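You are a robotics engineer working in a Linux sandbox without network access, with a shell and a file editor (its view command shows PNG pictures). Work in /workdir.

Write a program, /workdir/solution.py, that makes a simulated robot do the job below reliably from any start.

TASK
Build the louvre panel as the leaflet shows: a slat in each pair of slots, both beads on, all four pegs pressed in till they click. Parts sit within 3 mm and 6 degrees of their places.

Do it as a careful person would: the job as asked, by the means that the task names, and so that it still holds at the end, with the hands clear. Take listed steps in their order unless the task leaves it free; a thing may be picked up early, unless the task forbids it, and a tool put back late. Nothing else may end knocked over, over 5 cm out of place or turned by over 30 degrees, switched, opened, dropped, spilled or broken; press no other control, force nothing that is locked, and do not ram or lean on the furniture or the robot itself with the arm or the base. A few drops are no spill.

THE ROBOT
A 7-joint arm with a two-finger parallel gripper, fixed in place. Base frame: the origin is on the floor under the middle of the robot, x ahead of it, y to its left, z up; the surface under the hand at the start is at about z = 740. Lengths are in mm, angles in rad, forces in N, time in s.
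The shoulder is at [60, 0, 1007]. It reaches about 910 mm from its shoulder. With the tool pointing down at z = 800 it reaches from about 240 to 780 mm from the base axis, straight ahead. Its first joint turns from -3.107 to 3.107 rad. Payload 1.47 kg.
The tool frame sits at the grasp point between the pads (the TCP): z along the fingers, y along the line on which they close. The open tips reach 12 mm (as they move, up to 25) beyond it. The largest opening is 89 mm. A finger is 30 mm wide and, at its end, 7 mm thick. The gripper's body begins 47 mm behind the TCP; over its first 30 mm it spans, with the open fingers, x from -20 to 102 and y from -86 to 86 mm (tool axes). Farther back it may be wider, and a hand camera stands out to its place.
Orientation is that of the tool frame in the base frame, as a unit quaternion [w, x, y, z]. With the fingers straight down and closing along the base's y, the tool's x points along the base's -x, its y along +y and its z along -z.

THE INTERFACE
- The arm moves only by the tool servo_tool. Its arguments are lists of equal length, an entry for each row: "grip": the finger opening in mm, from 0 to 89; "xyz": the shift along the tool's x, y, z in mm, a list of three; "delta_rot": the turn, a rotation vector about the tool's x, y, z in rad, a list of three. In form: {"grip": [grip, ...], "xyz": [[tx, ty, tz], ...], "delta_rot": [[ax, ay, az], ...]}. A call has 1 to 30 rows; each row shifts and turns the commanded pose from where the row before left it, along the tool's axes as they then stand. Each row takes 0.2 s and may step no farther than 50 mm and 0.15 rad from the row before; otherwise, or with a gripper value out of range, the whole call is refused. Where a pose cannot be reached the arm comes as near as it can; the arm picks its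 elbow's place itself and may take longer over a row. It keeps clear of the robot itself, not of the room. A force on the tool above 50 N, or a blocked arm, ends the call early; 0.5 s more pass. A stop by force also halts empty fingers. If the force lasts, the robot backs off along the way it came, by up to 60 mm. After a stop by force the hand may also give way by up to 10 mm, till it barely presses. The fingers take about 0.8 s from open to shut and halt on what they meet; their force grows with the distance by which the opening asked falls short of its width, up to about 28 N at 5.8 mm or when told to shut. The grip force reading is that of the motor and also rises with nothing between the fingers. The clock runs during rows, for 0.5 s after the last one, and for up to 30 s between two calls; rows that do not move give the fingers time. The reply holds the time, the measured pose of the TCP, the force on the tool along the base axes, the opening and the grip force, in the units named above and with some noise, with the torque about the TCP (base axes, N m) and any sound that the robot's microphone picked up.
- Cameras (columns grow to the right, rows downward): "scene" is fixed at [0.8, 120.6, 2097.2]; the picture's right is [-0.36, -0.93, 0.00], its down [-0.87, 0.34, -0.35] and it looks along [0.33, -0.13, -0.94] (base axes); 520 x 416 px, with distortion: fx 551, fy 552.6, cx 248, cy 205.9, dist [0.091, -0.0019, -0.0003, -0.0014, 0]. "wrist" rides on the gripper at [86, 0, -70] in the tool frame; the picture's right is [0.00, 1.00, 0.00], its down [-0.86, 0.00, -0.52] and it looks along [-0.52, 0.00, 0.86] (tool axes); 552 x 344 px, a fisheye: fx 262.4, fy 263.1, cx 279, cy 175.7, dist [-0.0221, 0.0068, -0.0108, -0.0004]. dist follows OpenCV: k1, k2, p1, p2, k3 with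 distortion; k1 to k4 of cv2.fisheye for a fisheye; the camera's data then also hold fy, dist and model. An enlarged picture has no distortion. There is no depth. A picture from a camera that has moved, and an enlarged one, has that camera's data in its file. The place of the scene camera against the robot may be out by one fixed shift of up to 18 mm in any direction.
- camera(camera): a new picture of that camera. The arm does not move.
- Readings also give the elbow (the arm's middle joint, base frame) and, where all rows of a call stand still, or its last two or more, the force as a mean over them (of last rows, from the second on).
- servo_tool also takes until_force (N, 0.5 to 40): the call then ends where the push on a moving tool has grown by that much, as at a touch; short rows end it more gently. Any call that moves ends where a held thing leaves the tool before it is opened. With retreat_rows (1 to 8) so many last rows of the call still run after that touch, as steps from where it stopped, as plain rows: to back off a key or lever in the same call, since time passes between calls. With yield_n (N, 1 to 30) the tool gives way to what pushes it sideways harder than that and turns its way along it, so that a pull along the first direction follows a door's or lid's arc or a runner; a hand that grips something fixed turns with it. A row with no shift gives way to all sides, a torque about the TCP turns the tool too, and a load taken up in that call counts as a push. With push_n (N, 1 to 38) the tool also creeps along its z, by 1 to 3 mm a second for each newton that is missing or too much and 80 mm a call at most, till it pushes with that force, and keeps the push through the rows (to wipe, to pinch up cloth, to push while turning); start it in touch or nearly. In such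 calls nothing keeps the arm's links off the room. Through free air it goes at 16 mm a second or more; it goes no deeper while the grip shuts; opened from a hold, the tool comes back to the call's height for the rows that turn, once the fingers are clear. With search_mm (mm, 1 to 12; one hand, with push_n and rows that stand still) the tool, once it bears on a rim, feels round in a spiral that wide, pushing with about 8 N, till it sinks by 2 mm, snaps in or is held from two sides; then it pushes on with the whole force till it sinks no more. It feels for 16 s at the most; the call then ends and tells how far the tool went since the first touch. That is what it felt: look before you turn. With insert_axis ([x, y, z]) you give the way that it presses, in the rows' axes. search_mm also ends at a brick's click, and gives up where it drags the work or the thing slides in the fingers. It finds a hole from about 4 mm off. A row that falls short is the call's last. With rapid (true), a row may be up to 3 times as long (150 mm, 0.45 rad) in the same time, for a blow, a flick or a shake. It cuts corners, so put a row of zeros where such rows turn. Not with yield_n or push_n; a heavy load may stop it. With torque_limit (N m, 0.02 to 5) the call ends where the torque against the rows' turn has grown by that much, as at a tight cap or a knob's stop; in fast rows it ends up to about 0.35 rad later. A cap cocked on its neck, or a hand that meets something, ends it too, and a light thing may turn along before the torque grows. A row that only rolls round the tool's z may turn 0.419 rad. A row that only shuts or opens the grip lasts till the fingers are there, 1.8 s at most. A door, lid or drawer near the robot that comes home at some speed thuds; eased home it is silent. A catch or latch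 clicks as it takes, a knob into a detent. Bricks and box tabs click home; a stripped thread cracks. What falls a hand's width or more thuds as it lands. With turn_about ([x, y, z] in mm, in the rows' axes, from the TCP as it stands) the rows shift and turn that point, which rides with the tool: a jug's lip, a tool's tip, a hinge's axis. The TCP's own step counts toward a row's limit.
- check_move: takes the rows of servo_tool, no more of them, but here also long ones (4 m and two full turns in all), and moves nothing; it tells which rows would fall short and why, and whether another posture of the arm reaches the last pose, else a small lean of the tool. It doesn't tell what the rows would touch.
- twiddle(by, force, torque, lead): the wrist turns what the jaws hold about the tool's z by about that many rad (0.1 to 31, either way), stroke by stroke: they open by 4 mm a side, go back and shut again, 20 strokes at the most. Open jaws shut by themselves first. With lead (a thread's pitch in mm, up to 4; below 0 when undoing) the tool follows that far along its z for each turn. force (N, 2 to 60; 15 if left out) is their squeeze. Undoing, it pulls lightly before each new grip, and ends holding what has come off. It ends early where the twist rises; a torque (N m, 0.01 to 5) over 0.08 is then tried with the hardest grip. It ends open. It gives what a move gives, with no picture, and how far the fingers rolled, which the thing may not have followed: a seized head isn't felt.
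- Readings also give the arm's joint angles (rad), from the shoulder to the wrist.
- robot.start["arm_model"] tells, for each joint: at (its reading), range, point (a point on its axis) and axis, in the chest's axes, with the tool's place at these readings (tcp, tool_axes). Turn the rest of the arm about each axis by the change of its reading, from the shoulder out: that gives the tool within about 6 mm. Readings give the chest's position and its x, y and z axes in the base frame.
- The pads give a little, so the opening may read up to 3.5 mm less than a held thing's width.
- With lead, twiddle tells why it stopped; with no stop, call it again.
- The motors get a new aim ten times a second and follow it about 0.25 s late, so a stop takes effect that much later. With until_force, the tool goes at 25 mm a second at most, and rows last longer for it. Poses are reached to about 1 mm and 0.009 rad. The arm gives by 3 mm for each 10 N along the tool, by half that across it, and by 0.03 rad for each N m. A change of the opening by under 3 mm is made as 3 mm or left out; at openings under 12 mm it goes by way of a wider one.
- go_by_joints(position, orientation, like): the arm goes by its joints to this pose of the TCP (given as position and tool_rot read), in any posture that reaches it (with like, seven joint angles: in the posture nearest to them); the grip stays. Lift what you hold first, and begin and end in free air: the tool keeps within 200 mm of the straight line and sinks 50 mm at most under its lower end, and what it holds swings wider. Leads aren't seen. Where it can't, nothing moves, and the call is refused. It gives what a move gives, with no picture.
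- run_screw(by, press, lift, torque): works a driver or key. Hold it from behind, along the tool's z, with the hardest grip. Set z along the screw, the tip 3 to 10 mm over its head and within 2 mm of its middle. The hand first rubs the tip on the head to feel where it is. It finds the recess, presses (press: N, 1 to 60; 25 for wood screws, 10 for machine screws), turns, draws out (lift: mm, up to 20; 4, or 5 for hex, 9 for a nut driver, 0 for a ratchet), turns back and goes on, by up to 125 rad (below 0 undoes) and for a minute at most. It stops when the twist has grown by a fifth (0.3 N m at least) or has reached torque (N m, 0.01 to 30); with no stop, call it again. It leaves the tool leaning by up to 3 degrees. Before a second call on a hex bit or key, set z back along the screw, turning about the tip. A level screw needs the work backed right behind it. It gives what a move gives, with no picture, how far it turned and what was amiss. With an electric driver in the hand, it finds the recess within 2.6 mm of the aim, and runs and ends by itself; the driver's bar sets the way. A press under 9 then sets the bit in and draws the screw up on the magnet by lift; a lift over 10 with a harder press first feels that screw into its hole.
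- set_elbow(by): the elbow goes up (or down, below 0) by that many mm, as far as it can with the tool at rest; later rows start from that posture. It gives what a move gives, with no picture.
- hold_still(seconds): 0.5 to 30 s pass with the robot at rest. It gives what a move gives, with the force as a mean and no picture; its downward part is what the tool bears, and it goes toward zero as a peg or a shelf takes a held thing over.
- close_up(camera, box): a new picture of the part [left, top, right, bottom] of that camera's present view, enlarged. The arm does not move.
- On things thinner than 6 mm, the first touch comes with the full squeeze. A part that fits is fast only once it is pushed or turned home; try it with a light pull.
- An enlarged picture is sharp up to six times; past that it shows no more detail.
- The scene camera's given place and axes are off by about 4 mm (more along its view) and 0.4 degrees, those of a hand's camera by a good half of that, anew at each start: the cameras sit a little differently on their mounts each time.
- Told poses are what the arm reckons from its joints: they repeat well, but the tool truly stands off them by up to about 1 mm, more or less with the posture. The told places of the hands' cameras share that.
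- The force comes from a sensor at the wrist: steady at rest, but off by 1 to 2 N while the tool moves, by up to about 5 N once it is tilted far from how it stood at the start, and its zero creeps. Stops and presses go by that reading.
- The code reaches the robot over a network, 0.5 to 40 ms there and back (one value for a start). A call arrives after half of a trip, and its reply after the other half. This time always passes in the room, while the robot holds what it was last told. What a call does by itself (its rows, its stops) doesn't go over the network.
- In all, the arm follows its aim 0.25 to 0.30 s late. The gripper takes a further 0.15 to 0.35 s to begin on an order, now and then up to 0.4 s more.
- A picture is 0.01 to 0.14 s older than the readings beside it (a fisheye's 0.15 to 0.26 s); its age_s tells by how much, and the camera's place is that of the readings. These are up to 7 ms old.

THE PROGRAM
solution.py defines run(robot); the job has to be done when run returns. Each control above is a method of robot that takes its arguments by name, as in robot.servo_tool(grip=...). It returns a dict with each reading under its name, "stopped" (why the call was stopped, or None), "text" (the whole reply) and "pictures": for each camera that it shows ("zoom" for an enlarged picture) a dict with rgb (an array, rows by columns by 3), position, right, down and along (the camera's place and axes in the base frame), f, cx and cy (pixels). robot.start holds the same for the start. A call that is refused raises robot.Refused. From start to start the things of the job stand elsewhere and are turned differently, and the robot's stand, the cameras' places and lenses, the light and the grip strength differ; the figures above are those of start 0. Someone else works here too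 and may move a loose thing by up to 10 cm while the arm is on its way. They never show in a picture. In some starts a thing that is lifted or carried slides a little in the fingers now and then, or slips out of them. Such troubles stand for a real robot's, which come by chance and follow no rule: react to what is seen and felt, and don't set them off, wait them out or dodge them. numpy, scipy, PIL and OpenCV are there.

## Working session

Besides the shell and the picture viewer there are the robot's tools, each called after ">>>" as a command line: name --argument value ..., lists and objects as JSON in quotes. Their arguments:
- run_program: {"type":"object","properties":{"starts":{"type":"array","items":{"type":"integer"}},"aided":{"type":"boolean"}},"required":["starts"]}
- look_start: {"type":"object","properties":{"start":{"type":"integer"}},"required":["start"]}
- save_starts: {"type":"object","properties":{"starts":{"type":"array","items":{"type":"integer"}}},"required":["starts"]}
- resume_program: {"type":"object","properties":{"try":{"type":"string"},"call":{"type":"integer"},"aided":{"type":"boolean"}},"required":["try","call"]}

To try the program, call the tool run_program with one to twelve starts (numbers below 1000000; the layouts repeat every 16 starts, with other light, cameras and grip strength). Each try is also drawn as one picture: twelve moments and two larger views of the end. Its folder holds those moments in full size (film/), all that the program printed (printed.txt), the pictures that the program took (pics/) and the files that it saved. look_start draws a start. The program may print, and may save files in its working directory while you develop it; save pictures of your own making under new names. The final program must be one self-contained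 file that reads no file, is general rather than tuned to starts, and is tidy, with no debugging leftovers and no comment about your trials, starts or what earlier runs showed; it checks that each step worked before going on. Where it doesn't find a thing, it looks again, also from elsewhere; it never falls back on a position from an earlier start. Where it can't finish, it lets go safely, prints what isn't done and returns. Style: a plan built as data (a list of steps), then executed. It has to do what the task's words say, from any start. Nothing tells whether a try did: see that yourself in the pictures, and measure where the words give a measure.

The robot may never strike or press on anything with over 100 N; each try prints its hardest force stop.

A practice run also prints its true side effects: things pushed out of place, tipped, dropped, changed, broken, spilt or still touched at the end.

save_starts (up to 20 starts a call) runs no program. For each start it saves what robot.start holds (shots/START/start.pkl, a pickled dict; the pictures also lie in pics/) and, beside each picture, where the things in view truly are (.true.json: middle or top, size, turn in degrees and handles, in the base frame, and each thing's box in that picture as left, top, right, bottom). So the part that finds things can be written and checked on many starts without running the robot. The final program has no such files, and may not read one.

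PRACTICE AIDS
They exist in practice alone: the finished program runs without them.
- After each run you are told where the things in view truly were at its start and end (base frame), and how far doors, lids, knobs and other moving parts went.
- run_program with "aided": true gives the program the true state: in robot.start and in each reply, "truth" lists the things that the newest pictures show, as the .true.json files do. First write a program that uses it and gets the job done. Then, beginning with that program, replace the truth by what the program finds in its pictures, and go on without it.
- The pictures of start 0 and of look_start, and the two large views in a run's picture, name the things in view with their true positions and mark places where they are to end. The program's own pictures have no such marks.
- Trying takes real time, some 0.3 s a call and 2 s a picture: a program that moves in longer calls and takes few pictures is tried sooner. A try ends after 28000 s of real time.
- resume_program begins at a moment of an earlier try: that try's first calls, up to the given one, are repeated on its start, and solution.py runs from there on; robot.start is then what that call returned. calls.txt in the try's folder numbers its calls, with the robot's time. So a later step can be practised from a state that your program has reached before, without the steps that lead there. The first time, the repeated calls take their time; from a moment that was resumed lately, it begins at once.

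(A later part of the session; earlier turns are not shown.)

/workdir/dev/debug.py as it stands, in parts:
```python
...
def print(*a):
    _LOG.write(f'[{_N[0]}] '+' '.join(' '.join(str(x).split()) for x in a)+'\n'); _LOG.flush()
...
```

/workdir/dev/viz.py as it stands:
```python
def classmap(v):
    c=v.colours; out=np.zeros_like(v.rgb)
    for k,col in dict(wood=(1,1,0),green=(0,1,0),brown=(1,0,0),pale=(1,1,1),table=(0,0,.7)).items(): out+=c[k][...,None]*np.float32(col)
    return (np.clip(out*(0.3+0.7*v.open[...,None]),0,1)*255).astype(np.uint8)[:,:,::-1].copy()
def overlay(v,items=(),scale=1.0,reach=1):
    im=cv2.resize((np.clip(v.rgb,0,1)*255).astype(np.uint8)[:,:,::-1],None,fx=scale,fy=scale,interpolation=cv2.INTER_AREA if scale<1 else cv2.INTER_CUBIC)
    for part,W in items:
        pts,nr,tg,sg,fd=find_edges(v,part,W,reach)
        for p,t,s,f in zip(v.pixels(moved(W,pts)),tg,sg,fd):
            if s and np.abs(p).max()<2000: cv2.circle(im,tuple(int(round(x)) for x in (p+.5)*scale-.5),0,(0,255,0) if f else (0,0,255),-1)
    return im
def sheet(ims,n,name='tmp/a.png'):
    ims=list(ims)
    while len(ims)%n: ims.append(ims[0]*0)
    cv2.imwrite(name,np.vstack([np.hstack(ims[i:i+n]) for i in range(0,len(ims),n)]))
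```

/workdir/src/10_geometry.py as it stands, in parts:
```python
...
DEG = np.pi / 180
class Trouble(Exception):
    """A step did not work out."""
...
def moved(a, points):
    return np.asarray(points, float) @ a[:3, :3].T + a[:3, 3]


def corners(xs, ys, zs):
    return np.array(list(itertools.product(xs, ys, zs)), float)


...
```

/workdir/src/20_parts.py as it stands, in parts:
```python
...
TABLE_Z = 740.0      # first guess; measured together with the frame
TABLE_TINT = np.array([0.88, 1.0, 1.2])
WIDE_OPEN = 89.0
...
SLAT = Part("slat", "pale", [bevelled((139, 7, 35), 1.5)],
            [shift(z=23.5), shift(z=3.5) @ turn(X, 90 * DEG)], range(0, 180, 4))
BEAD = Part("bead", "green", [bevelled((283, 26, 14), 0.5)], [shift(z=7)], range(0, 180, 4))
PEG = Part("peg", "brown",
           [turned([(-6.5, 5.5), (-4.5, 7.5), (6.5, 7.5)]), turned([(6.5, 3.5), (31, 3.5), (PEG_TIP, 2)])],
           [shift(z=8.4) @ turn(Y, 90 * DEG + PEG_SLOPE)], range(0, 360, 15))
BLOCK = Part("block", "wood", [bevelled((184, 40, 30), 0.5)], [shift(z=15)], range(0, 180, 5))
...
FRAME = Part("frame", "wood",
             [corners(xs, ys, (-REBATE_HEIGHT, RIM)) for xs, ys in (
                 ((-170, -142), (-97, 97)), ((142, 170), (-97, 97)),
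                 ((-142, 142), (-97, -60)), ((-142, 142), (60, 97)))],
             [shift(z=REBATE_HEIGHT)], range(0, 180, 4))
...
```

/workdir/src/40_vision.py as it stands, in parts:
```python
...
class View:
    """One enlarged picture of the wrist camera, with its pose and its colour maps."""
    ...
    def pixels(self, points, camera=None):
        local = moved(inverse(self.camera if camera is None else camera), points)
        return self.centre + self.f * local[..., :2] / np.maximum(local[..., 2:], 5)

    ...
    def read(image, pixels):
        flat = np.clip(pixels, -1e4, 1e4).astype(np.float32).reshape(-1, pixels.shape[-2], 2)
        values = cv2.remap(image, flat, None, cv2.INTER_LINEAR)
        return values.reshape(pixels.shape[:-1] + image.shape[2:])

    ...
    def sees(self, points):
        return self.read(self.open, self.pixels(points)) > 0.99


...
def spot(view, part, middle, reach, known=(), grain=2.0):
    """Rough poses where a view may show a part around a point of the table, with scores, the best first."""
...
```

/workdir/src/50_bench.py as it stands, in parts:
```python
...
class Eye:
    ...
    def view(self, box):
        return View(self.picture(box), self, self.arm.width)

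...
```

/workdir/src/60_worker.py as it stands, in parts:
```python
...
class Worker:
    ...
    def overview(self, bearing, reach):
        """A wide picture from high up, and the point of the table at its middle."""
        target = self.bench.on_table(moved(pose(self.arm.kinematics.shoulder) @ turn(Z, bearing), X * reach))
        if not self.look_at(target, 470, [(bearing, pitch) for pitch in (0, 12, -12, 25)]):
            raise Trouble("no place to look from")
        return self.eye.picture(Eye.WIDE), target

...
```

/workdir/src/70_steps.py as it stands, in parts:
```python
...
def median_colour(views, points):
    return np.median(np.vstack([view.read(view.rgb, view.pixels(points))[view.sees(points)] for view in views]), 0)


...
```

```bash
cd /workdir && cat src/60_worker.py src/70_steps.py dev/debug.py
```

```text
# ------------------------------------------------------ moving and handling

def pinch(point, closing, tilt, width, on_pad=(0.0, 0.0)):
    """The tool's pose for a pinch from above, tilted about the closing line to raise the camera.

    The point comes to lie on the pads at on_pad: so far along the tool's x and so far behind the tips.
    """
    upright = pose_yz(point, level(closing), -Z)
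    return upright @ turn(Y, tilt) @ shift(-on_pad[0], 0, on_pad[1] - tip_reach(width))


def raised(where, height):
    return shift(z=height) @ where


class Grasp:
    """A way to take a thing: the tool's pose, the width between the pads and the opening before."""

    def __init__(self, tool, width, opening):
        self.tool, self.width, self.opening = tool, width, opening


class Worker:
    """Looks, travels, takes things and lays them down."""

    def __init__(self, robot):
        self.arm = Arm(robot)
        self.eye = Eye(robot, self.arm)
        self.bench = Bench()
        self.solve = self.arm.kinematics.solve
        self.held = None  # a Thing in the tool's axes
        self.held_width = 0.0

    # Keeping clear.

    def gap(self, tools, opening, obstacles, load=None):
        """The least distance of the hand and its load from the obstacles, over several poses."""
        skin = hand_skin(round(opening))
        if load:
            skin = np.vstack([skin, moved(load.where, load.part.skin)])
        least = np.inf
        for tool in tools:
            points = moved(tool, skin)
            for box in obstacles:
                near = points[points[:, 2] < box.top + 40]
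                if len(near) and box.distance(tool[:3, 3]) < 350:
                    least = min(least, box.distance(near).min())
        return least

    def arm_is_clear(self, joints, obstacles):
        _, points, _ = self.arm.kinematics.forward(joints)
        links = np.vstack([np.linspace(points[3], points[5], 6), points[6]])
        return min(box.distance(links).min() for box in obstacles) > 85

    def can_reach(self, *tools):
        postures = (self.solve(tool) for tool in tools)
        obstacles = self.bench.obstacles()
        return all(joints is not None and self.arm_is_clear(joints, obstacles) for joints in postures)

    def swing_is_clear(self, first, last):
        anything = Box(shift(z=self.bench.table_z), (-2000, 2000), (-2000, 2000), (0, 41))
        obstacles = self.bench.obstacles() + [anything]
        way = np.linspace(first, last, 3 + int(np.abs(last - first).max() / 0.12))
        tools = [self.arm.kinematics.forward(joints)[0] for joints in way]
        return (self.gap(tools, self.arm.width, obstacles, self.held) > 10
                and all(self.arm_is_clear(joints, obstacles[:-1]) for joints in way))

    def over(self, tool, height):
        """A pose that much higher, drawn toward the robot where the arm is too short."""
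        inward = level(self.arm.kinematics.shoulder - tool[:3, 3])
        for pull in (0, 0.2, 0.5):
            higher = pose(height * (Z + pull * inward)) @ tool
            joints = self.solve(higher)
            if joints is not None:
                return higher, joints
        return None, None

    def travel(self, goal):
        """Goes to a pose in free air: up as far as needed, across by the joints, and down."""
        arm = self.arm
        for rise, fall in sorted(itertools.product((0, 20, 45, 90, 160, 260), repeat=2), key=sum):
            start, first = self.over(arm.aim, rise) if rise else (arm.aim, arm.joints)
            end, last = self.over(goal, fall)
            if first is None or last is None or not self.swing_is_clear(first, last):
                continue
            if rise:
                self.go(start)
            if not arm.swing(end, last):
                self.check_load()
                self.go(end)
            if fall:
                self.go(goal)
            return
        raise Trouble("no clear way to the next pose")

    def go(self, goal, step=15.0):
        """A straight move through free air."""
        went = self.arm.line(goal, step)
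        self.check_load()
        if not went or apart(self.arm.at, goal)[0] > 4:
            self.arm.aim = self.arm.at
            raise Trouble("a move fell short")

    def check_load(self):
        if self.held and self.arm.width < self.held_width - 3:
            name, self.held = self.held.part.name, None
            raise Trouble(f"the {name} left the fingers")

    # Looking.

    def look_at(self, target, distance, angles):
        """Brings the camera over a point, at the first (yaw, pitch) that the arm can take."""
        if self.arm.opening != WIDE_OPEN and not self.held:
            self.arm.grip(WIDE_OPEN)
        for yaw, pitch in angles:
            tool = self.eye.tool_for(target, yaw, pitch * DEG, distance)
            if self.can_reach(tool) and self.gap([tool], WIDE_OPEN, self.bench.obstacles()) > 15:
                self.travel(tool)
                return True
        return False

    def bearing(self, point):
        return heading(point - self.arm.kinematics.shoulder)

    def look_over(self, point, yaw=0.0):
        """Takes stock around a point from close above."""
        yaws = self.bearing(point) + yaw + np.array([0, 50, -50, 100, -100]) * DEG
        if not self.look_at(point, 290, [(yaw, pitch) for pitch in (-5, -20, 12, 28) for yaw in yaws]):
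            return []
        return self.bench.take_stock(self.eye.view(Eye.MEDIUM), point, 230)

    def overview(self, bearing, reach):
        """A wide picture from high up, and the point of the table at its middle."""
        target = self.bench.on_table(moved(pose(self.arm.kinematics.shoulder) @ turn(Z, bearing), X * reach))
        if not self.look_at(target, 470, [(bearing, pitch) for pitch in (0, 12, -12, 25)]):
            raise Trouble("no place to look from")
        return self.eye.picture(Eye.WIDE), target

    def sightings(self, part):
        """Yields loose things of a kind, each just seen from close by; looks around when they run out."""
        middle = self.bearing(self.bench.frame[:3, 3])
        for yaw, reach in ((0, None), (50, 500), (-50, 620), (90, 420)):
            for side in (0, -45, 45, -80, 80) if reach else (None,):
                if reach:
                    picture, target = self.overview(middle + side * DEG, reach)
                    self.bench.take_stock(View(picture, self.eye, self.arm.width), target, 480)
                clues = [thing for thing in self.bench.loose if thing.part is part]
                for clue in sorted(clues, key=lambda thing: -thing.grade)[:5]:
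                    seen = self.look_over(clue.place, yaw * DEG)
                    self.bench.forget(clue)
                    near = [thing for thing in seen if thing.part is part and thing.sure]
                    yield from sorted(near, key=lambda thing: np.linalg.norm(thing.place - clue.place))

    # Handling.

    def choose(self, thing, grasps):
        """The first grasp that is in reach and has room, or else the roomiest."""
        table, *others = self.bench.obstacles(without=thing)
        tight = []
        for grasp in grasps:
            way = [raised(grasp.tool, height) for height in (0, 12, 25, HOVER)]
            room = self.gap(way, grasp.opening, others)
            if room > 0.7 and self.gap(way[:1], grasp.width, [table]) > 0.3 and self.can_reach(way[0], way[-1]):
                if room > 3:
                    return grasp
                tight.append((room, grasp))
        return max(tight, key=lambda pair: pair[0])[1] if tight else None

    def take(self, thing, grasp):
        """Goes over a thing, sees that it is still there, grips it and lifts it."""
        arm, part = self.arm, thing.part
        hold = inverse(grasp.tool) @ thing.where
        arm.grip(grasp.opening + 20)
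        self.travel(raised(grasp.tool, HOVER))
        view = self.eye.view_of(moved(thing.where, part.skin))
        now = measure(view, part, thing.where, np.eye(3), (2, 2, 0, 0, 0, 0.04), (4, 2, 1))
        self.bench.forget(thing)
        if not now.sure or apart(now.where, thing.where)[0] > 4 or apart(now.where, thing.where)[1] > 0.2:
            self.bench.enter(Thing(part, thing.where, 0.5))
            raise Trouble(f"the {part.name} is no longer where it was")
        tool = now.where @ inverse(hold)
        arm.opening = grasp.opening
        self.go(raised(tool, HOVER - 5), step=1)
        if not arm.line(tool, step=4, touch=5) and apart(arm.at, tool)[0] > 2.5:
            raise Trouble(f"the fingers met something over the {part.name}")
        arm.grip(0)
        if not -4 < arm.width - grasp.width < 2:
            arm.grip(grasp.opening)
            raise Trouble(f"the fingers missed the {part.name}")
        self.held, self.held_width = Thing(part, hold), arm.width
        self.go(raised(arm.aim, HOVER), step=6)

    def check_hold(self):
        """Measures how the held part sits between the pads; gives how far it has slid."""
        part, hold = self.held.part, self.held.where
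        view = self.eye.view_of(moved(self.arm.at @ hold, part.skin))
        self.check_load()
        slack = (5, 0.3, 3, 0.003, 0.1, 0.003)
        now = measure(view, part, view.tool @ hold, view.tool[:3, :3], slack, (6, 3, 1.5, 0.8))
        if not now.sure:
            raise Trouble(f"the {part.name} cannot be made out in the fingers")
        self.held = Thing(part, inverse(view.tool) @ now.where)
        return np.abs(moved(self.held.where, part.vertices) - moved(hold, part.vertices)).max()

    def tool_at(self, where):
        """The tool's pose that puts the held part at a pose."""
        return where @ inverse(self.held.where)

    def bring(self, where):
        """Carries the held part to a pose in free air, as it sits in the fingers on arrival."""
        self.travel(self.tool_at(raised(where, 25)))
        self.check_hold()
        self.go(self.tool_at(where), step=6)

    def let_go(self, opening, away):
        self.held = None
        self.arm.grip(opening)
        self.go(pose(away) @ self.arm.aim, step=8)

    def lay(self, where):
        """Lays the held part down at a pose on the table."""
        part = self.held.part
        self.bring(raised(where, 12))
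        self.arm.line(self.tool_at(where), step=1.5, touch=3)
        self.let_go(self.held_width + 12, Z * HOVER)
        self.bench.enter(Thing(part, where, 2.0))


# ------------------------------------------------------- finding the frame

def find_frame(worker):
    """Looks over the table till the frame shows; gives its rough pose and the pictures."""
    shots, best = [], (0.0, None)
    for reach, bearings in ((500, (45, 0, -45)), (600, (-85, -20, 20, 85))):
        for bearing in bearings:
            shots.append(worker.overview(bearing * DEG, reach))
            picture, target = shots[-1]
            found = spot(View(picture, worker.eye, WIDE_OPEN), FRAME, target, 480)
            best = max([best] + found, key=lambda entry: entry[0])
        if best[0] > 0.65:
            return best[1], shots
    raise Trouble("the frame is not to be seen")


def calibrate(worker, frame):
    """Sees the frame's holes from several sides, and so finds the frame and the camera's true seat."""
    eye, sights, views = worker.eye, [], []
    outward = heading(frame[:3, 1] * np.sign(frame[:3, 1] @ frame[:3, 3]))
    for yaw, pitch in ((-85, -22), (0, -5), (0, -38), (85, -22), (40, -10), (-40, -10)):
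        if len(views) >= 4 and len(sights) >= 12:
            break
        yaw = outward + yaw * DEG
        target = moved(pose(frame[:3, 3]) @ turn(Z, yaw), -25 * X)
        if worker.look_at(target, 270, [(yaw, pitch + change) for change in (0, 12, -12)]):
            views.append(eye.view(Eye.MEDIUM))
            holes = [(place, find_hole(views[-1], frame @ pose(place), 13)) for place in FRAME_HOLES]
            sights += [(views[-1], place, views[-1].pixels(hole)) for place, hole in holes if hole is not None]
    if len(sights) < 8:
        raise Trouble("the frame's holes are not to be seen")

    def unpacked(x):
        return nudge(x[:6] * np.repeat([2.5, 0.004], 3)), frame @ nudge(np.r_[x[6:9], 0, 0, x[9] / 100])

    def misses(x):
        correction, where = unpacked(x)
        return np.concatenate([
            (view.pixels(moved(where, place), view.told @ correction) - pixel) * view.grain(moved(where, place))
            for view, place, pixel in sights] + [0.1 * x[:6]])

    result = least_squares(misses, np.zeros(10), loss="soft_l1", f_scale=0.3)
    if np.median(np.abs(result.fun)) > 0.4:
        raise Trouble("the views of the frame do not agree")
    eye.correction, frame = unpacked(result.x)
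    return frame, views


def median_colour(views, points):
    return np.median(np.vstack([view.read(view.rgb, view.pixels(points))[view.sees(points)] for view in views]), 0)


def survey(worker):
    """Finds the frame, the way that its slots lean, the leaflet and the loose parts."""
    eye, bench = worker.eye, worker.bench
    worker.go(raised(worker.arm.aim, max(1.0, TABLE_Z + 350 - worker.arm.aim[2, 3])), step=30)
    rough, shots = find_frame(worker)
    views = [View(picture, eye, WIDE_OPEN) for picture, _ in shots]
    cast = median_colour(views, moved(rough, corners(range(-90, 91, 6), range(-24, 25, 6), (-REBATE_HEIGHT,))))
    eye.balance = eye.balance * TABLE_TINT * cast[1] / cast
    bench.leaflet = find_leaflet([View(picture, eye, WIDE_OPEN) for picture, _ in shots], rough)
    frame, views = calibrate(worker, rough)
    shadows = corners(SLOT_MOUTHS - 3.5, (-67, -65, 65, 67), (0,))
    bench.frame = min((frame, frame @ turn(Z, np.pi)),
                      key=lambda where: median_colour(views, moved(where, shadows)).sum())
    bench.table_z = frame[2, 3] - REBATE_HEIGHT
    for picture, target in shots:
        bench.take_stock(View(picture, eye, WIDE_OPEN), target, 480)


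# -------------------------------------------------------------------- slats

def slat_grasps(where):
    """Pinches on the faces of a standing slat, at its upper edge."""
    for tilt, along, side in itertools.product((0, 10, 20), (0, 20, -20), (1, -1)):
        depth = 11 + 8 * np.sin(tilt * DEG)
        yield Grasp(pinch(moved(where, X * along) + Z * 17.5, side * where[:3, 1], tilt * DEG, 7, (0, depth)), 7, 18)


def fetch(worker, part, grasps_of, fits):
    """Takes up a loose part by a grasp whose hold fits what is to be done with it."""
    for thing in worker.sightings(part):
        grasps = (grasp for grasp in grasps_of(thing.where) if fits(inverse(grasp.tool) @ thing.where))
        grasp = worker.choose(thing, grasps)
        if grasp:
            return worker.take(thing, grasp)
    raise Trouble(f"no {part.name} is to be had")


def fit_slat(worker, slot):
    arm, bench = worker.arm, worker.bench
    seat = bench.frame @ shift(x=SLOT_MOUTHS[slot]) @ turn(Y, SLOT_LEAN) @ shift(z=-SLAT_SEAT)
    seats = [seat @ turn(Z, yaw * DEG) for yaw in (90, -90)]

    def seat_for(hold):
        def outward(seat):
            return (seat @ inverse(hold))[:3, 0] @ level(bench.frame[:3, 3])
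        return next((seat for seat in sorted(seats, key=outward, reverse=True)
                     if worker.can_reach(seat @ inverse(hold), seat @ shift(z=70) @ inverse(hold))), None)

    if not worker.held:
        fetch(worker, SLAT, lambda where: (g for g in slat_grasps(where) if g.tool[:3, 0] @ level(where[:3, 3]) > -0.2),
              lambda hold: seat_for(hold) is not None)
    seat = seat_for(worker.held.where)
    worker.bring(seat @ shift(z=48))
    for along, across in ((0, 0), (0, 0), (1, 0), (-1, 0), (0, 1), (0, -1)):
        line = seat @ shift(along, across)
        worker.check_hold()
        worker.go(worker.tool_at(line @ shift(z=43)), step=3)
        if arm.line(worker.tool_at(line @ shift(z=27)), step=1.5, touch=6):
            break
        worker.go(worker.tool_at(seat @ shift(z=48)), step=4)
    else:
        raise Trouble("the slat does not enter its slots")
    short = next(z for z in np.arange(-1.5, 28) if worker.gap(
        [worker.tool_at(line @ shift(z=z))], 13, frame_boxes(bench.frame)) > 0.8)
    arm.line(worker.tool_at(line @ shift(z=short)), step=2.5, touch=10)
    worker.let_go(13, seat[:3, 2] * 50)
    view = worker.eye.view_of(moved(seat, SLAT.skin))
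    now = measure(view, SLAT, seat, seat[:3, :3], (0.5, 0.5, 10, 0, 0.05, 0.005))
    bench.built["slat", slot] = Thing(SLAT, seat)


# -------------------------------------------------------------------- beads

def bead_grasps(where):
    """Pinches across a bead; the camera is to see one of its holes."""
    for tilt, along, side in itertools.product((0, 15, 30), (25, 45, 10, 65, -10, -40), (1, -1)):
        upright = pinch(where[:3, 3], side * where[:3, 1], 0, 26)
        point = where[:3, 3] + upright[:3, 0] * along + Z * (15.5 * np.sin(tilt * DEG) - 1)
        yield Grasp(pinch(point, side * where[:3, 1], tilt * DEG, 26), 26, 36)


def fit_bead(worker, side):
    arm, bench = worker.arm, worker.bench
    seat = bench.frame @ turn(Z, np.pi * side) @ BEAD_PLACE
    if not worker.held:
        fetch(worker, BEAD, bead_grasps,
              lambda hold: worker.can_reach(seat @ inverse(hold), raised(seat, 60) @ inverse(hold)))
    worker.bring(raised(seat, 14))
    for along, inward in ((0, 0.5), (0.7, 1), (-0.7, 1), (1.4, 1), (-1.4, 1)):
        line = seat @ shift(along, -inward)
        worker.check_hold()
        worker.go(worker.tool_at(raised(line, 8)), step=2)
        arm.line(worker.tool_at(raised(line, -2)), step=0.8, touch=3)
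        if (arm.at @ worker.held.where)[2, 3] - seat[2, 3] < 1.2:
            break
        worker.go(worker.tool_at(raised(seat, 14)), step=4)
    else:
        raise Trouble("the bead does not drop into its rebate")
    worker.check_hold()
    worker.let_go(36, Z * HOVER)
    bench.built["bead", side] = Thing(BEAD, seat)
    worker.look_at(seat[:3, 3], 250, [(worker.bearing(seat[:3, 3]), pitch) for pitch in (-10, -25, 10)])
    view = worker.eye.view(Eye.MEDIUM)
    for place in BEAD_HOLES:
        hole = find_hole(view, seat @ pose(place), 6)
        print('bead hole', None if hole is None else moved(inverse(seat), hole) - place)


# --------------------------------------------------------------------- pegs

def peg_pinch(point, closing, tilt, width, height):
    """A pinch with the pads' lower corner just off the table."""
    along = -11 * np.sign(tilt) * min(1, abs(tilt) / (30 * DEG))
    depth = (height - 0.8 - (15.5 - abs(along)) * abs(np.sin(tilt))) / np.cos(tilt)
    return pinch(point, closing, tilt, width, (along, depth))


def peg_grasps(where):
    """Pinches on a lying peg's head from behind, so that its shank stands out past the tips."""
    for tilt in (50, 45, 40):
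        yield Grasp(peg_pinch(where[:3, 3], np.cross(where[:3, 2], Z), tilt * DEG, 15, 8.4), 15, 25)


def peg_shifting_grasps(where):
    """Any pinch, across or end to end, that serves to lay a peg elsewhere."""
    across, middle = np.cross(where[:3, 2], Z), moved(where, Z * 13)
    for tilt, side in itertools.product((0, 20, -20, 35, 50, -35), (1, -1)):
        yield Grasp(peg_pinch(where[:3, 3], side * across, tilt * DEG, 15, 8.4), 15, 25)
    for tilt, side in itertools.product((0, 20, 35), (1, -1)):
        tool = peg_pinch(middle, side * where[:3, 2], tilt * DEG, 39, 6.4)
        for aside in (0, 11, -11) if tilt == 0 else (0,):
            yield Grasp(tool @ shift(x=aside), 39, 49)


def set_peg(worker, index):
    arm, bench = worker.arm, worker.bench
    home = bench.frame @ pose(FRAME_HOLES[index]) @ shift(z=14 + PEG_HEAD / 2) @ turn(X, np.pi)
    for thing in [] if worker.held else worker.sightings(PEG):
        grasp = worker.choose(thing, peg_grasps(thing.where))
        if grasp:
            worker.take(thing, grasp)
            break
    options = []
    for yaw in range(0, 360, 20):
        seat = home @ turn(Z, yaw * DEG)
        tools = [worker.tool_at(raised(seat, h)) for h in (20, 70)]
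        if worker.can_reach(*tools) and worker.gap(tools, 25, bench.obstacles()) > 2:
            joints = worker.solve(tools[0])
            options.append((abs(joints[6]) + abs(joints[4]) + abs(joints[3] - 2), yaw))
    seat = home @ turn(Z, min(options)[1] * DEG)
    worker.bring(raised(seat, 36))
    worker.check_hold()
    short = next(z for z in np.arange(8, 28) if worker.gap([worker.tool_at(raised(seat, z))], 25, bench.obstacles()) > 1)
    worker.go(worker.tool_at(raised(seat, 30)), step=2)
    arm.line(worker.tool_at(raised(seat, short)), step=1, touch=4)
    print('peg in', short, (arm.at @ worker.held.where)[2, 3] - seat[2, 3])
    worker.let_go(25, Z * HOVER)
    view = worker.eye.view_of(moved(seat, PEG.skin))
    measure(view, PEG, raised(seat, 4), np.eye(3), (0.5, 0.5, 8, 0.01, 0.01, 0))
    bench.built["peg", index] = Thing(PEG, seat)


def press_peg(worker, index):
    arm, bench = worker.arm, worker.bench
    top = moved(bench.frame, FRAME_HOLES[index] + Z * (14 + PEG_HEAD))
    tool = pinch(top, np.cross(top - arm.kinematics.shoulder, Z), 0, 0)
    arm.grip(0)
    worker.travel(raised(tool, 30))
    arm.line(raised(tool, -2), step=2, touch=3)
    print('peg top', arm.at[2, 3] - tool[2, 3])
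    for depth in (3, 6, 9, 11):
        arm.line(raised(tool, -depth), step=1)
        print('press', depth, arm.at[2, 3] - tool[2, 3], arm.force, 'click' in arm.told)
        if 'click' in arm.told:
            break
    worker.go(raised(tool, HOVER), step=8)


# --------------------------------------------------------------------- plan

PLAN = ([(survey,)] + [(fit_slat, slot) for slot in range(7)] + [(fit_bead, side) for side in range(2)]
        + [(step, hole) for hole in range(4) for step in (set_peg, press_peg)])


def run(robot):
    worker = Worker(robot)
    for step, *arguments in PLAN:
        for _ in range(2):
            try:
                print('==', step.__name__, arguments)
                step(worker, *arguments)
                break
            except Trouble as trouble:
                print('TROUBLE', trouble)
        else:
            return

# ---- dev only
import pickle, traceback, time, os
np.set_printoptions(precision=2, suppress=True, linewidth=200)
_LOG=open('log.txt','w'); _VIEWS=[]; _N=[0]; _TRUTH=[None]
def print(*a):
    _LOG.write(f'[{_N[0]}] '+' '.join(' '.join(str(x).split()) for x in a)+'\n'); _LOG.flush()
class _Spy:
    def __init__(s,robot): s._r=robot; s.start=robot.start; s.Refused=robot.Refused
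    def __getattr__(s,name):
        def call(**kw):
            try: r=getattr(s._r,name)(**kw)
            except s.Refused as e: print('  REFUSED',name,e); raise
            _N[0]+=1
            extra={k:v for k,v in r.items() if k not in('text','time_s','position','tool_rot','wrist_force','moment','width','gripper_force','joint angles','elbow',"joints allow a turn about the tool's z of",'chest position','chest axes','truth','pictures','stopped')}
            if name=='close_up': _TRUTH[0]=r.get('truth'); r['pictures']['zoom']['call']=_N[0]; r['pictures']['zoom']['truth']=r.get('truth')
            else: print('  .',name[:5],'t',r.get('time_s'),r.get('position'),'F',r.get('wrist_force'),'w',r.get('width'),'touch' if 'until_force' in kw else '',(r['stopped'] or '')[:110],extra or '', 'q='+str(r.get('joint angles')) if name=='go_by_joints' else '')
            return r
        return call
_vinit=View.__init__
def _vi(s,picture,eye,opening):
    _vinit(s,picture,eye,opening); s.call=picture.get('call'); s.rec=dict(picture=dict(picture,rgb=cv2.imencode('.jpg',picture['rgb'],[cv2.IMWRITE_JPEG_QUALITY,97,cv2.IMWRITE_JPEG_SAMPLING_FACTOR,cv2.IMWRITE_JPEG_SAMPLING_FACTOR_444])[1]),mount=eye.mount,correction=eye.correction,balance=eye.balance,opening=opening,fits=[]); _VIEWS.append(s.rec)
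View.__init__=_vi
_measure=measure
def measure(view,part,guess,axes,slack,*a):
    t=_measure(view,part,guess,axes,slack,*a); who=traceback.extract_stack()[-2].name
    view.rec['fits'].append((who,part.name,guess,axes,slack,a,t.where,t.grade))
    if who not in('<listcomp>','take_stock','<genexpr>'):
        d=axes.T@(t.where[:3,3]-guess[:3,3]); rv=axes.T@Rotation.from_matrix(t.where[:3,:3]@guess[:3,:3].T).as_rotvec()/DEG
        print(' measure',who,part.name,'grade %.2f'%t.grade,d,rv)
    return t
_stock=Bench.take_stock
def _ts(s,view,*a):
    t0=time.time(); seen=_stock(s,view,*a)
    print(' stock',view.call,'%.1fs'%(time.time()-t0),[f'{t.part.name}{"" if t.sure else "?"} {t.place.round().astype(int)} {t.grade:.2f}' for t in seen]); return seen
Bench.take_stock=_ts
_W=[]; _winit=Worker.__init__
def _wi(s,robot): _winit(s,robot); _W.append(s)
Worker.__init__=_wi
_run=run
def run(robot):
    try: _run(_Spy(robot))
    except Exception: _LOG.write(traceback.format_exc())
    finally:
        b=_W[0].bench; print('frame',b.frame is not None and (b.frame[:3,3],heading(b.frame[:,0])/DEG),'cpu',time.process_time())
        pickle.dump(dict(views=_VIEWS,frame=b.frame,leaflet=b.leaflet),open('views.pkl','wb')); _LOG.close()
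```

```bash
cd /workdir && cat dev/viz.py; cat build.sh; ls runs/008_start8 runs/008_start8/pics
```

```text
def classmap(v):
    c=v.colours; out=np.zeros_like(v.rgb)
    for k,col in dict(wood=(1,1,0),green=(0,1,0),brown=(1,0,0),pale=(1,1,1),table=(0,0,.7)).items(): out+=c[k][...,None]*np.float32(col)
    return (np.clip(out*(0.3+0.7*v.open[...,None]),0,1)*255).astype(np.uint8)[:,:,::-1].copy()
def overlay(v,items=(),scale=1.0,reach=1):
    im=cv2.resize((np.clip(v.rgb,0,1)*255).astype(np.uint8)[:,:,::-1],None,fx=scale,fy=scale,interpolation=cv2.INTER_AREA if scale<1 else cv2.INTER_CUBIC)
    for part,W in items:
        pts,nr,tg,sg,fd=find_edges(v,part,W,reach)
        for p,t,s,f in zip(v.pixels(moved(W,pts)),tg,sg,fd):
            if s and np.abs(p).max()<2000: cv2.circle(im,tuple(int(round(x)) for x in (p+.5)*scale-.5),0,(0,255,0) if f else (0,0,255),-1)
    return im
def sheet(ims,n,name='tmp/a.png'):
    ims=list(ims)
    while len(ims)%n: ims.append(ims[0]*0)
    cv2.imwrite(name,np.vstack([np.hstack(ims[i:i+n]) for i in range(0,len(ims),n)]))
#!/bin/bash
# ./build.sh [dev files...]  -> solution.py
cd /workdir; cat src/*.py "$@" > solution.py; python3 -c "import ast;ast.parse(open('solution.py').read())"
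runs/008_start8:
calls.txt
film
film.png
log.txt
pics
printed.txt
solution.py
views.pkl

runs/008_start8/pics:
000_scene.json
000_scene.png
000_wrist.json
000_wrist.png
005_zoom.json
005_zoom.png
008_zoom.json
008_zoom.png
012_zoom.json
012_zoom.png
015_zoom.json
015_zoom.png
019_zoom.json
019_zoom.png
022_zoom.json
022_zoom.png
026_zoom.json
026_zoom.png
031_zoom.json
031_zoom.png
034_zoom.json
034_zoom.png
038_zoom.json
038_zoom.png
041_zoom.json
041_zoom.png
045_zoom.json
045_zoom.png
048_zoom.json
048_zoom.png
052_zoom.json
052_zoom.png
```

```bash
cd /workdir && cat > dev/load.py <<'EOF'
import glob,pickle,sys,time
for f in sorted(glob.glob('/workdir/src/*.py')): exec(open(f).read())
exec(open('/workdir/dev/viz.py').read())
np.set_printoptions(precision=2,suppress=True,linewidth=200)
PARTS={p.name:p for p in (SLAT,BEAD,PEG,BLOCK,FRAME)}
class _E: pass
def mkview(rec):
    e=_E(); e.mount,e.correction,e.balance=rec['mount'],rec['correction'],rec['balance']
    p=dict(rec['picture']); p['rgb']=cv2.imdecode(p['rgb'],1)
    v=View(p,e,rec['opening']); v.rec=rec; v.call=p.get('call'); v.truth=p.get('truth'); return v
def load(run):
    d=pickle.load(open(glob.glob(f'/workdir/runs/{run}*/views.pkl')[0],'rb')); return d
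def vat(d,call): return mkview([r for r in d['views'] if r['picture'].get('call')==call][-1])
EOF
cat > tmp/t1.py <<'EOF'
exec(open('dev/load.py').read())
d=load('008')
vs=[mkview(r) for r in d['views'][:3]]
sheet([overlay(v,scale=0.7) for v in vs]+[cv2.resize(classmap(v),None,fx=.7,fy=.7) for v in vs],3)
for v in vs:
    c=v.camera; t=c[:3,3]+c[:3,2]*(740-c[2,3])/c[2,2]
    print([(s,w[:3,3]) for s,w in spot(v,FRAME,t,480)])
EOF
python3 tmp/t1.py
```

```text
[]
[]
[]
```

View /workdir/tmp/a.png

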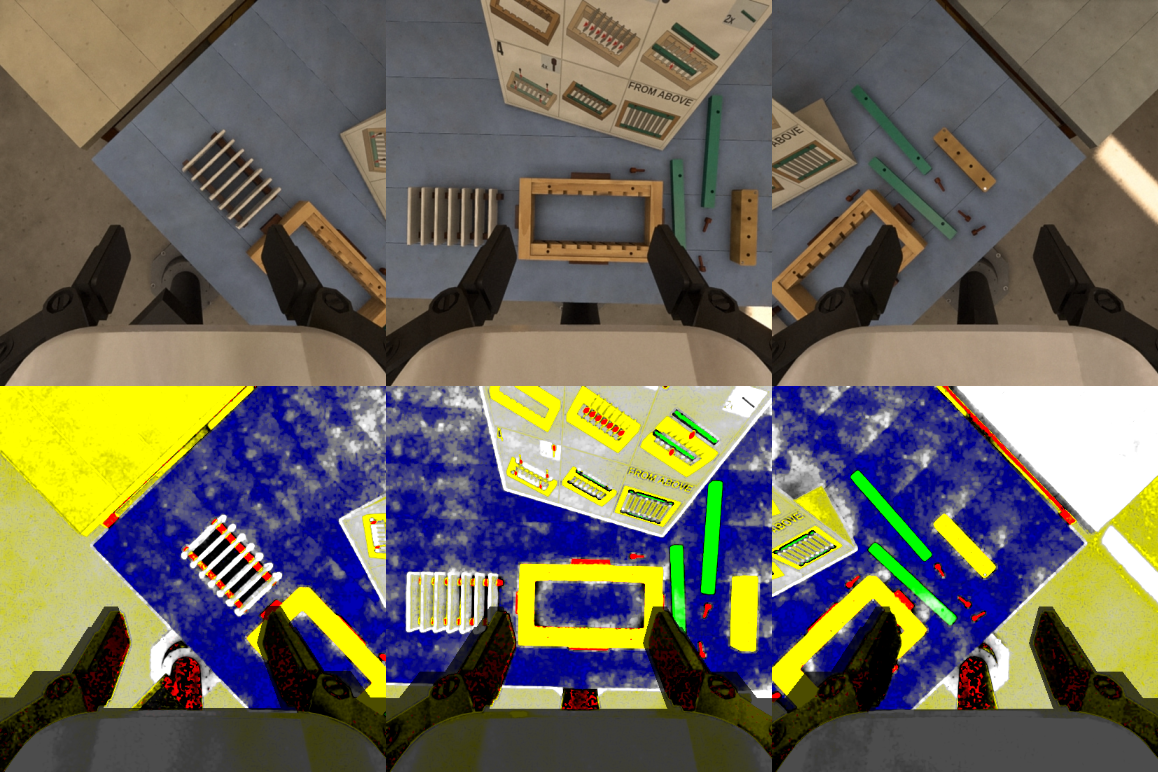

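```bash
cd /workdir && python3 - <<'EOF'
s=open('src/70_steps.py').read()
old=s[s.index('def find_frame'):s.index('def calibrate')]
new='''def colours_at(views, points):
    return np.vstack([view.read(view.rgb, view.pixels(points))[view.sees(points)] for view in views])


def find_frame(worker):
    """Looks over the table till the frame shows; gives its rough pose and the pictures.

    The table, which is the bluest thing in sight, also tells the camera's colour cast.
    """
    eye, shots = worker.eye, []
    for reach, bearings in ((500, (45, 0, -45)), (600, (-85, -20, 20, 85))):
        shots += [worker.overview(bearing * DEG, reach) for bearing in bearings]
        colours = colours_at([View(picture, eye, WIDE_OPEN) for picture, _ in shots],
                             corners(range(280, 620, 8), range(-350, 350, 8), (TABLE_Z,))) + 0.01
        tints = colours / colours[:, 1:2]
        blueness = tints[:, 2] - tints[:, 0]
        eye.balance = eye.balance * TABLE_TINT / np.median(tints[blueness > np.median(blueness)], 0)
        found = [entry for picture, target in shots
                 for entry in spot(View(picture, eye, WIDE_OPEN), FRAME, target, 480) if entry[0] > 0.65]
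        if found:
            return max(found, key=lambda entry: entry[0])[1], shots
    raise Trouble("the frame is not to be seen")


'''
s=s.replace(old,new)
old=s[s.index('def median_colour'):s.index('def survey')]
s=s.replace(old,'')
old=s[s.index('    views = [View(picture, eye, WIDE_OPEN) for picture, _ in shots]\n    cast'):s.index('    bench.leaflet =')]
s=s.replace(old,'')
s=s.replace("median_colour(views, moved(where, shadows)).sum())","np.median(colours_at(views, moved(where, shadows))))")
open('src/70_steps.py','w').write(s)
EOF
./build.sh dev/debug.py
```

```text
(no output)
```

>>> run_program --starts '[8]' --aided true

```text
start 8: the program ran to its end; ended at 253 s after 204 calls; force stops 0; side effects: jl slat0 is still touched; picture: runs/009_start8/film.png
truly, at the start (base frame, mm): louvre slat middle [505.0, 408.0, 763.0], turned -91.0 degrees; louvre slat middle [504.0, 376.0, 763.0], turned -91.0 degrees; louvre slat middle [503.0, 344.0, 763.0], turned -91.0 degrees; louvre slat middle [502.0, 312.0, 763.0], turned -91.0 degrees; louvre slat middle [502.0, 280.0, 763.0], turned -91.0 degrees; louvre slat middle [501.0, 248.0, 763.0], turned -91.0 degrees; louvre slat middle [500.0, 216.0, 763.0], turned -91.0 degrees; louvre bead middle [503.0, -248.0, 747.0], turned -178.0 degrees; louvre bead middle [663.0, -332.0, 747.0], turned 176.0 degrees; bead peg middle [326.0, -308.0, 746.0], turned -167.0 degrees; bead peg middle [379.0, -308.0, 746.0], turned 67.0 degrees; bead peg middle [478.0, -321.0, 746.0], turned -133.0 degrees; bead peg middle [617.0, -145.0, 746.0], turned -29.0 degrees
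truly, at the end (base frame, mm): louvre slat middle [498.0, -14.0, 799.0], turned -91.0 degrees; louvre slat middle [497.0, 50.0, 759.0], turned -92.0 degrees; louvre slat middle [499.0, 86.0, 759.0], turned -92.0 degrees; louvre slat middle [502.0, 312.0, 763.0], turned -91.0 degrees; louvre slat middle [502.0, 280.0, 763.0], turned -91.0 degrees; louvre slat middle [501.0, 248.0, 763.0], turned -91.0 degrees; louvre slat middle [500.0, 216.0, 763.0], turned -91.0 degrees; louvre bead middle [503.0, -248.0, 747.0], turned -178.0 degrees; louvre bead middle [663.0, -332.0, 747.0], turned 176.0 degrees; bead peg middle [326.0, -308.0, 746.0], turned -167.0 degrees; bead peg middle [478.0, -321.0, 746.0], turned -133.0 degrees; louvre frame middle [495.0, -22.0, 759.0], turned -92.0 degrees; leaflet middle [820.0, -35.0, 873.0], turned -107.0 degrees
```

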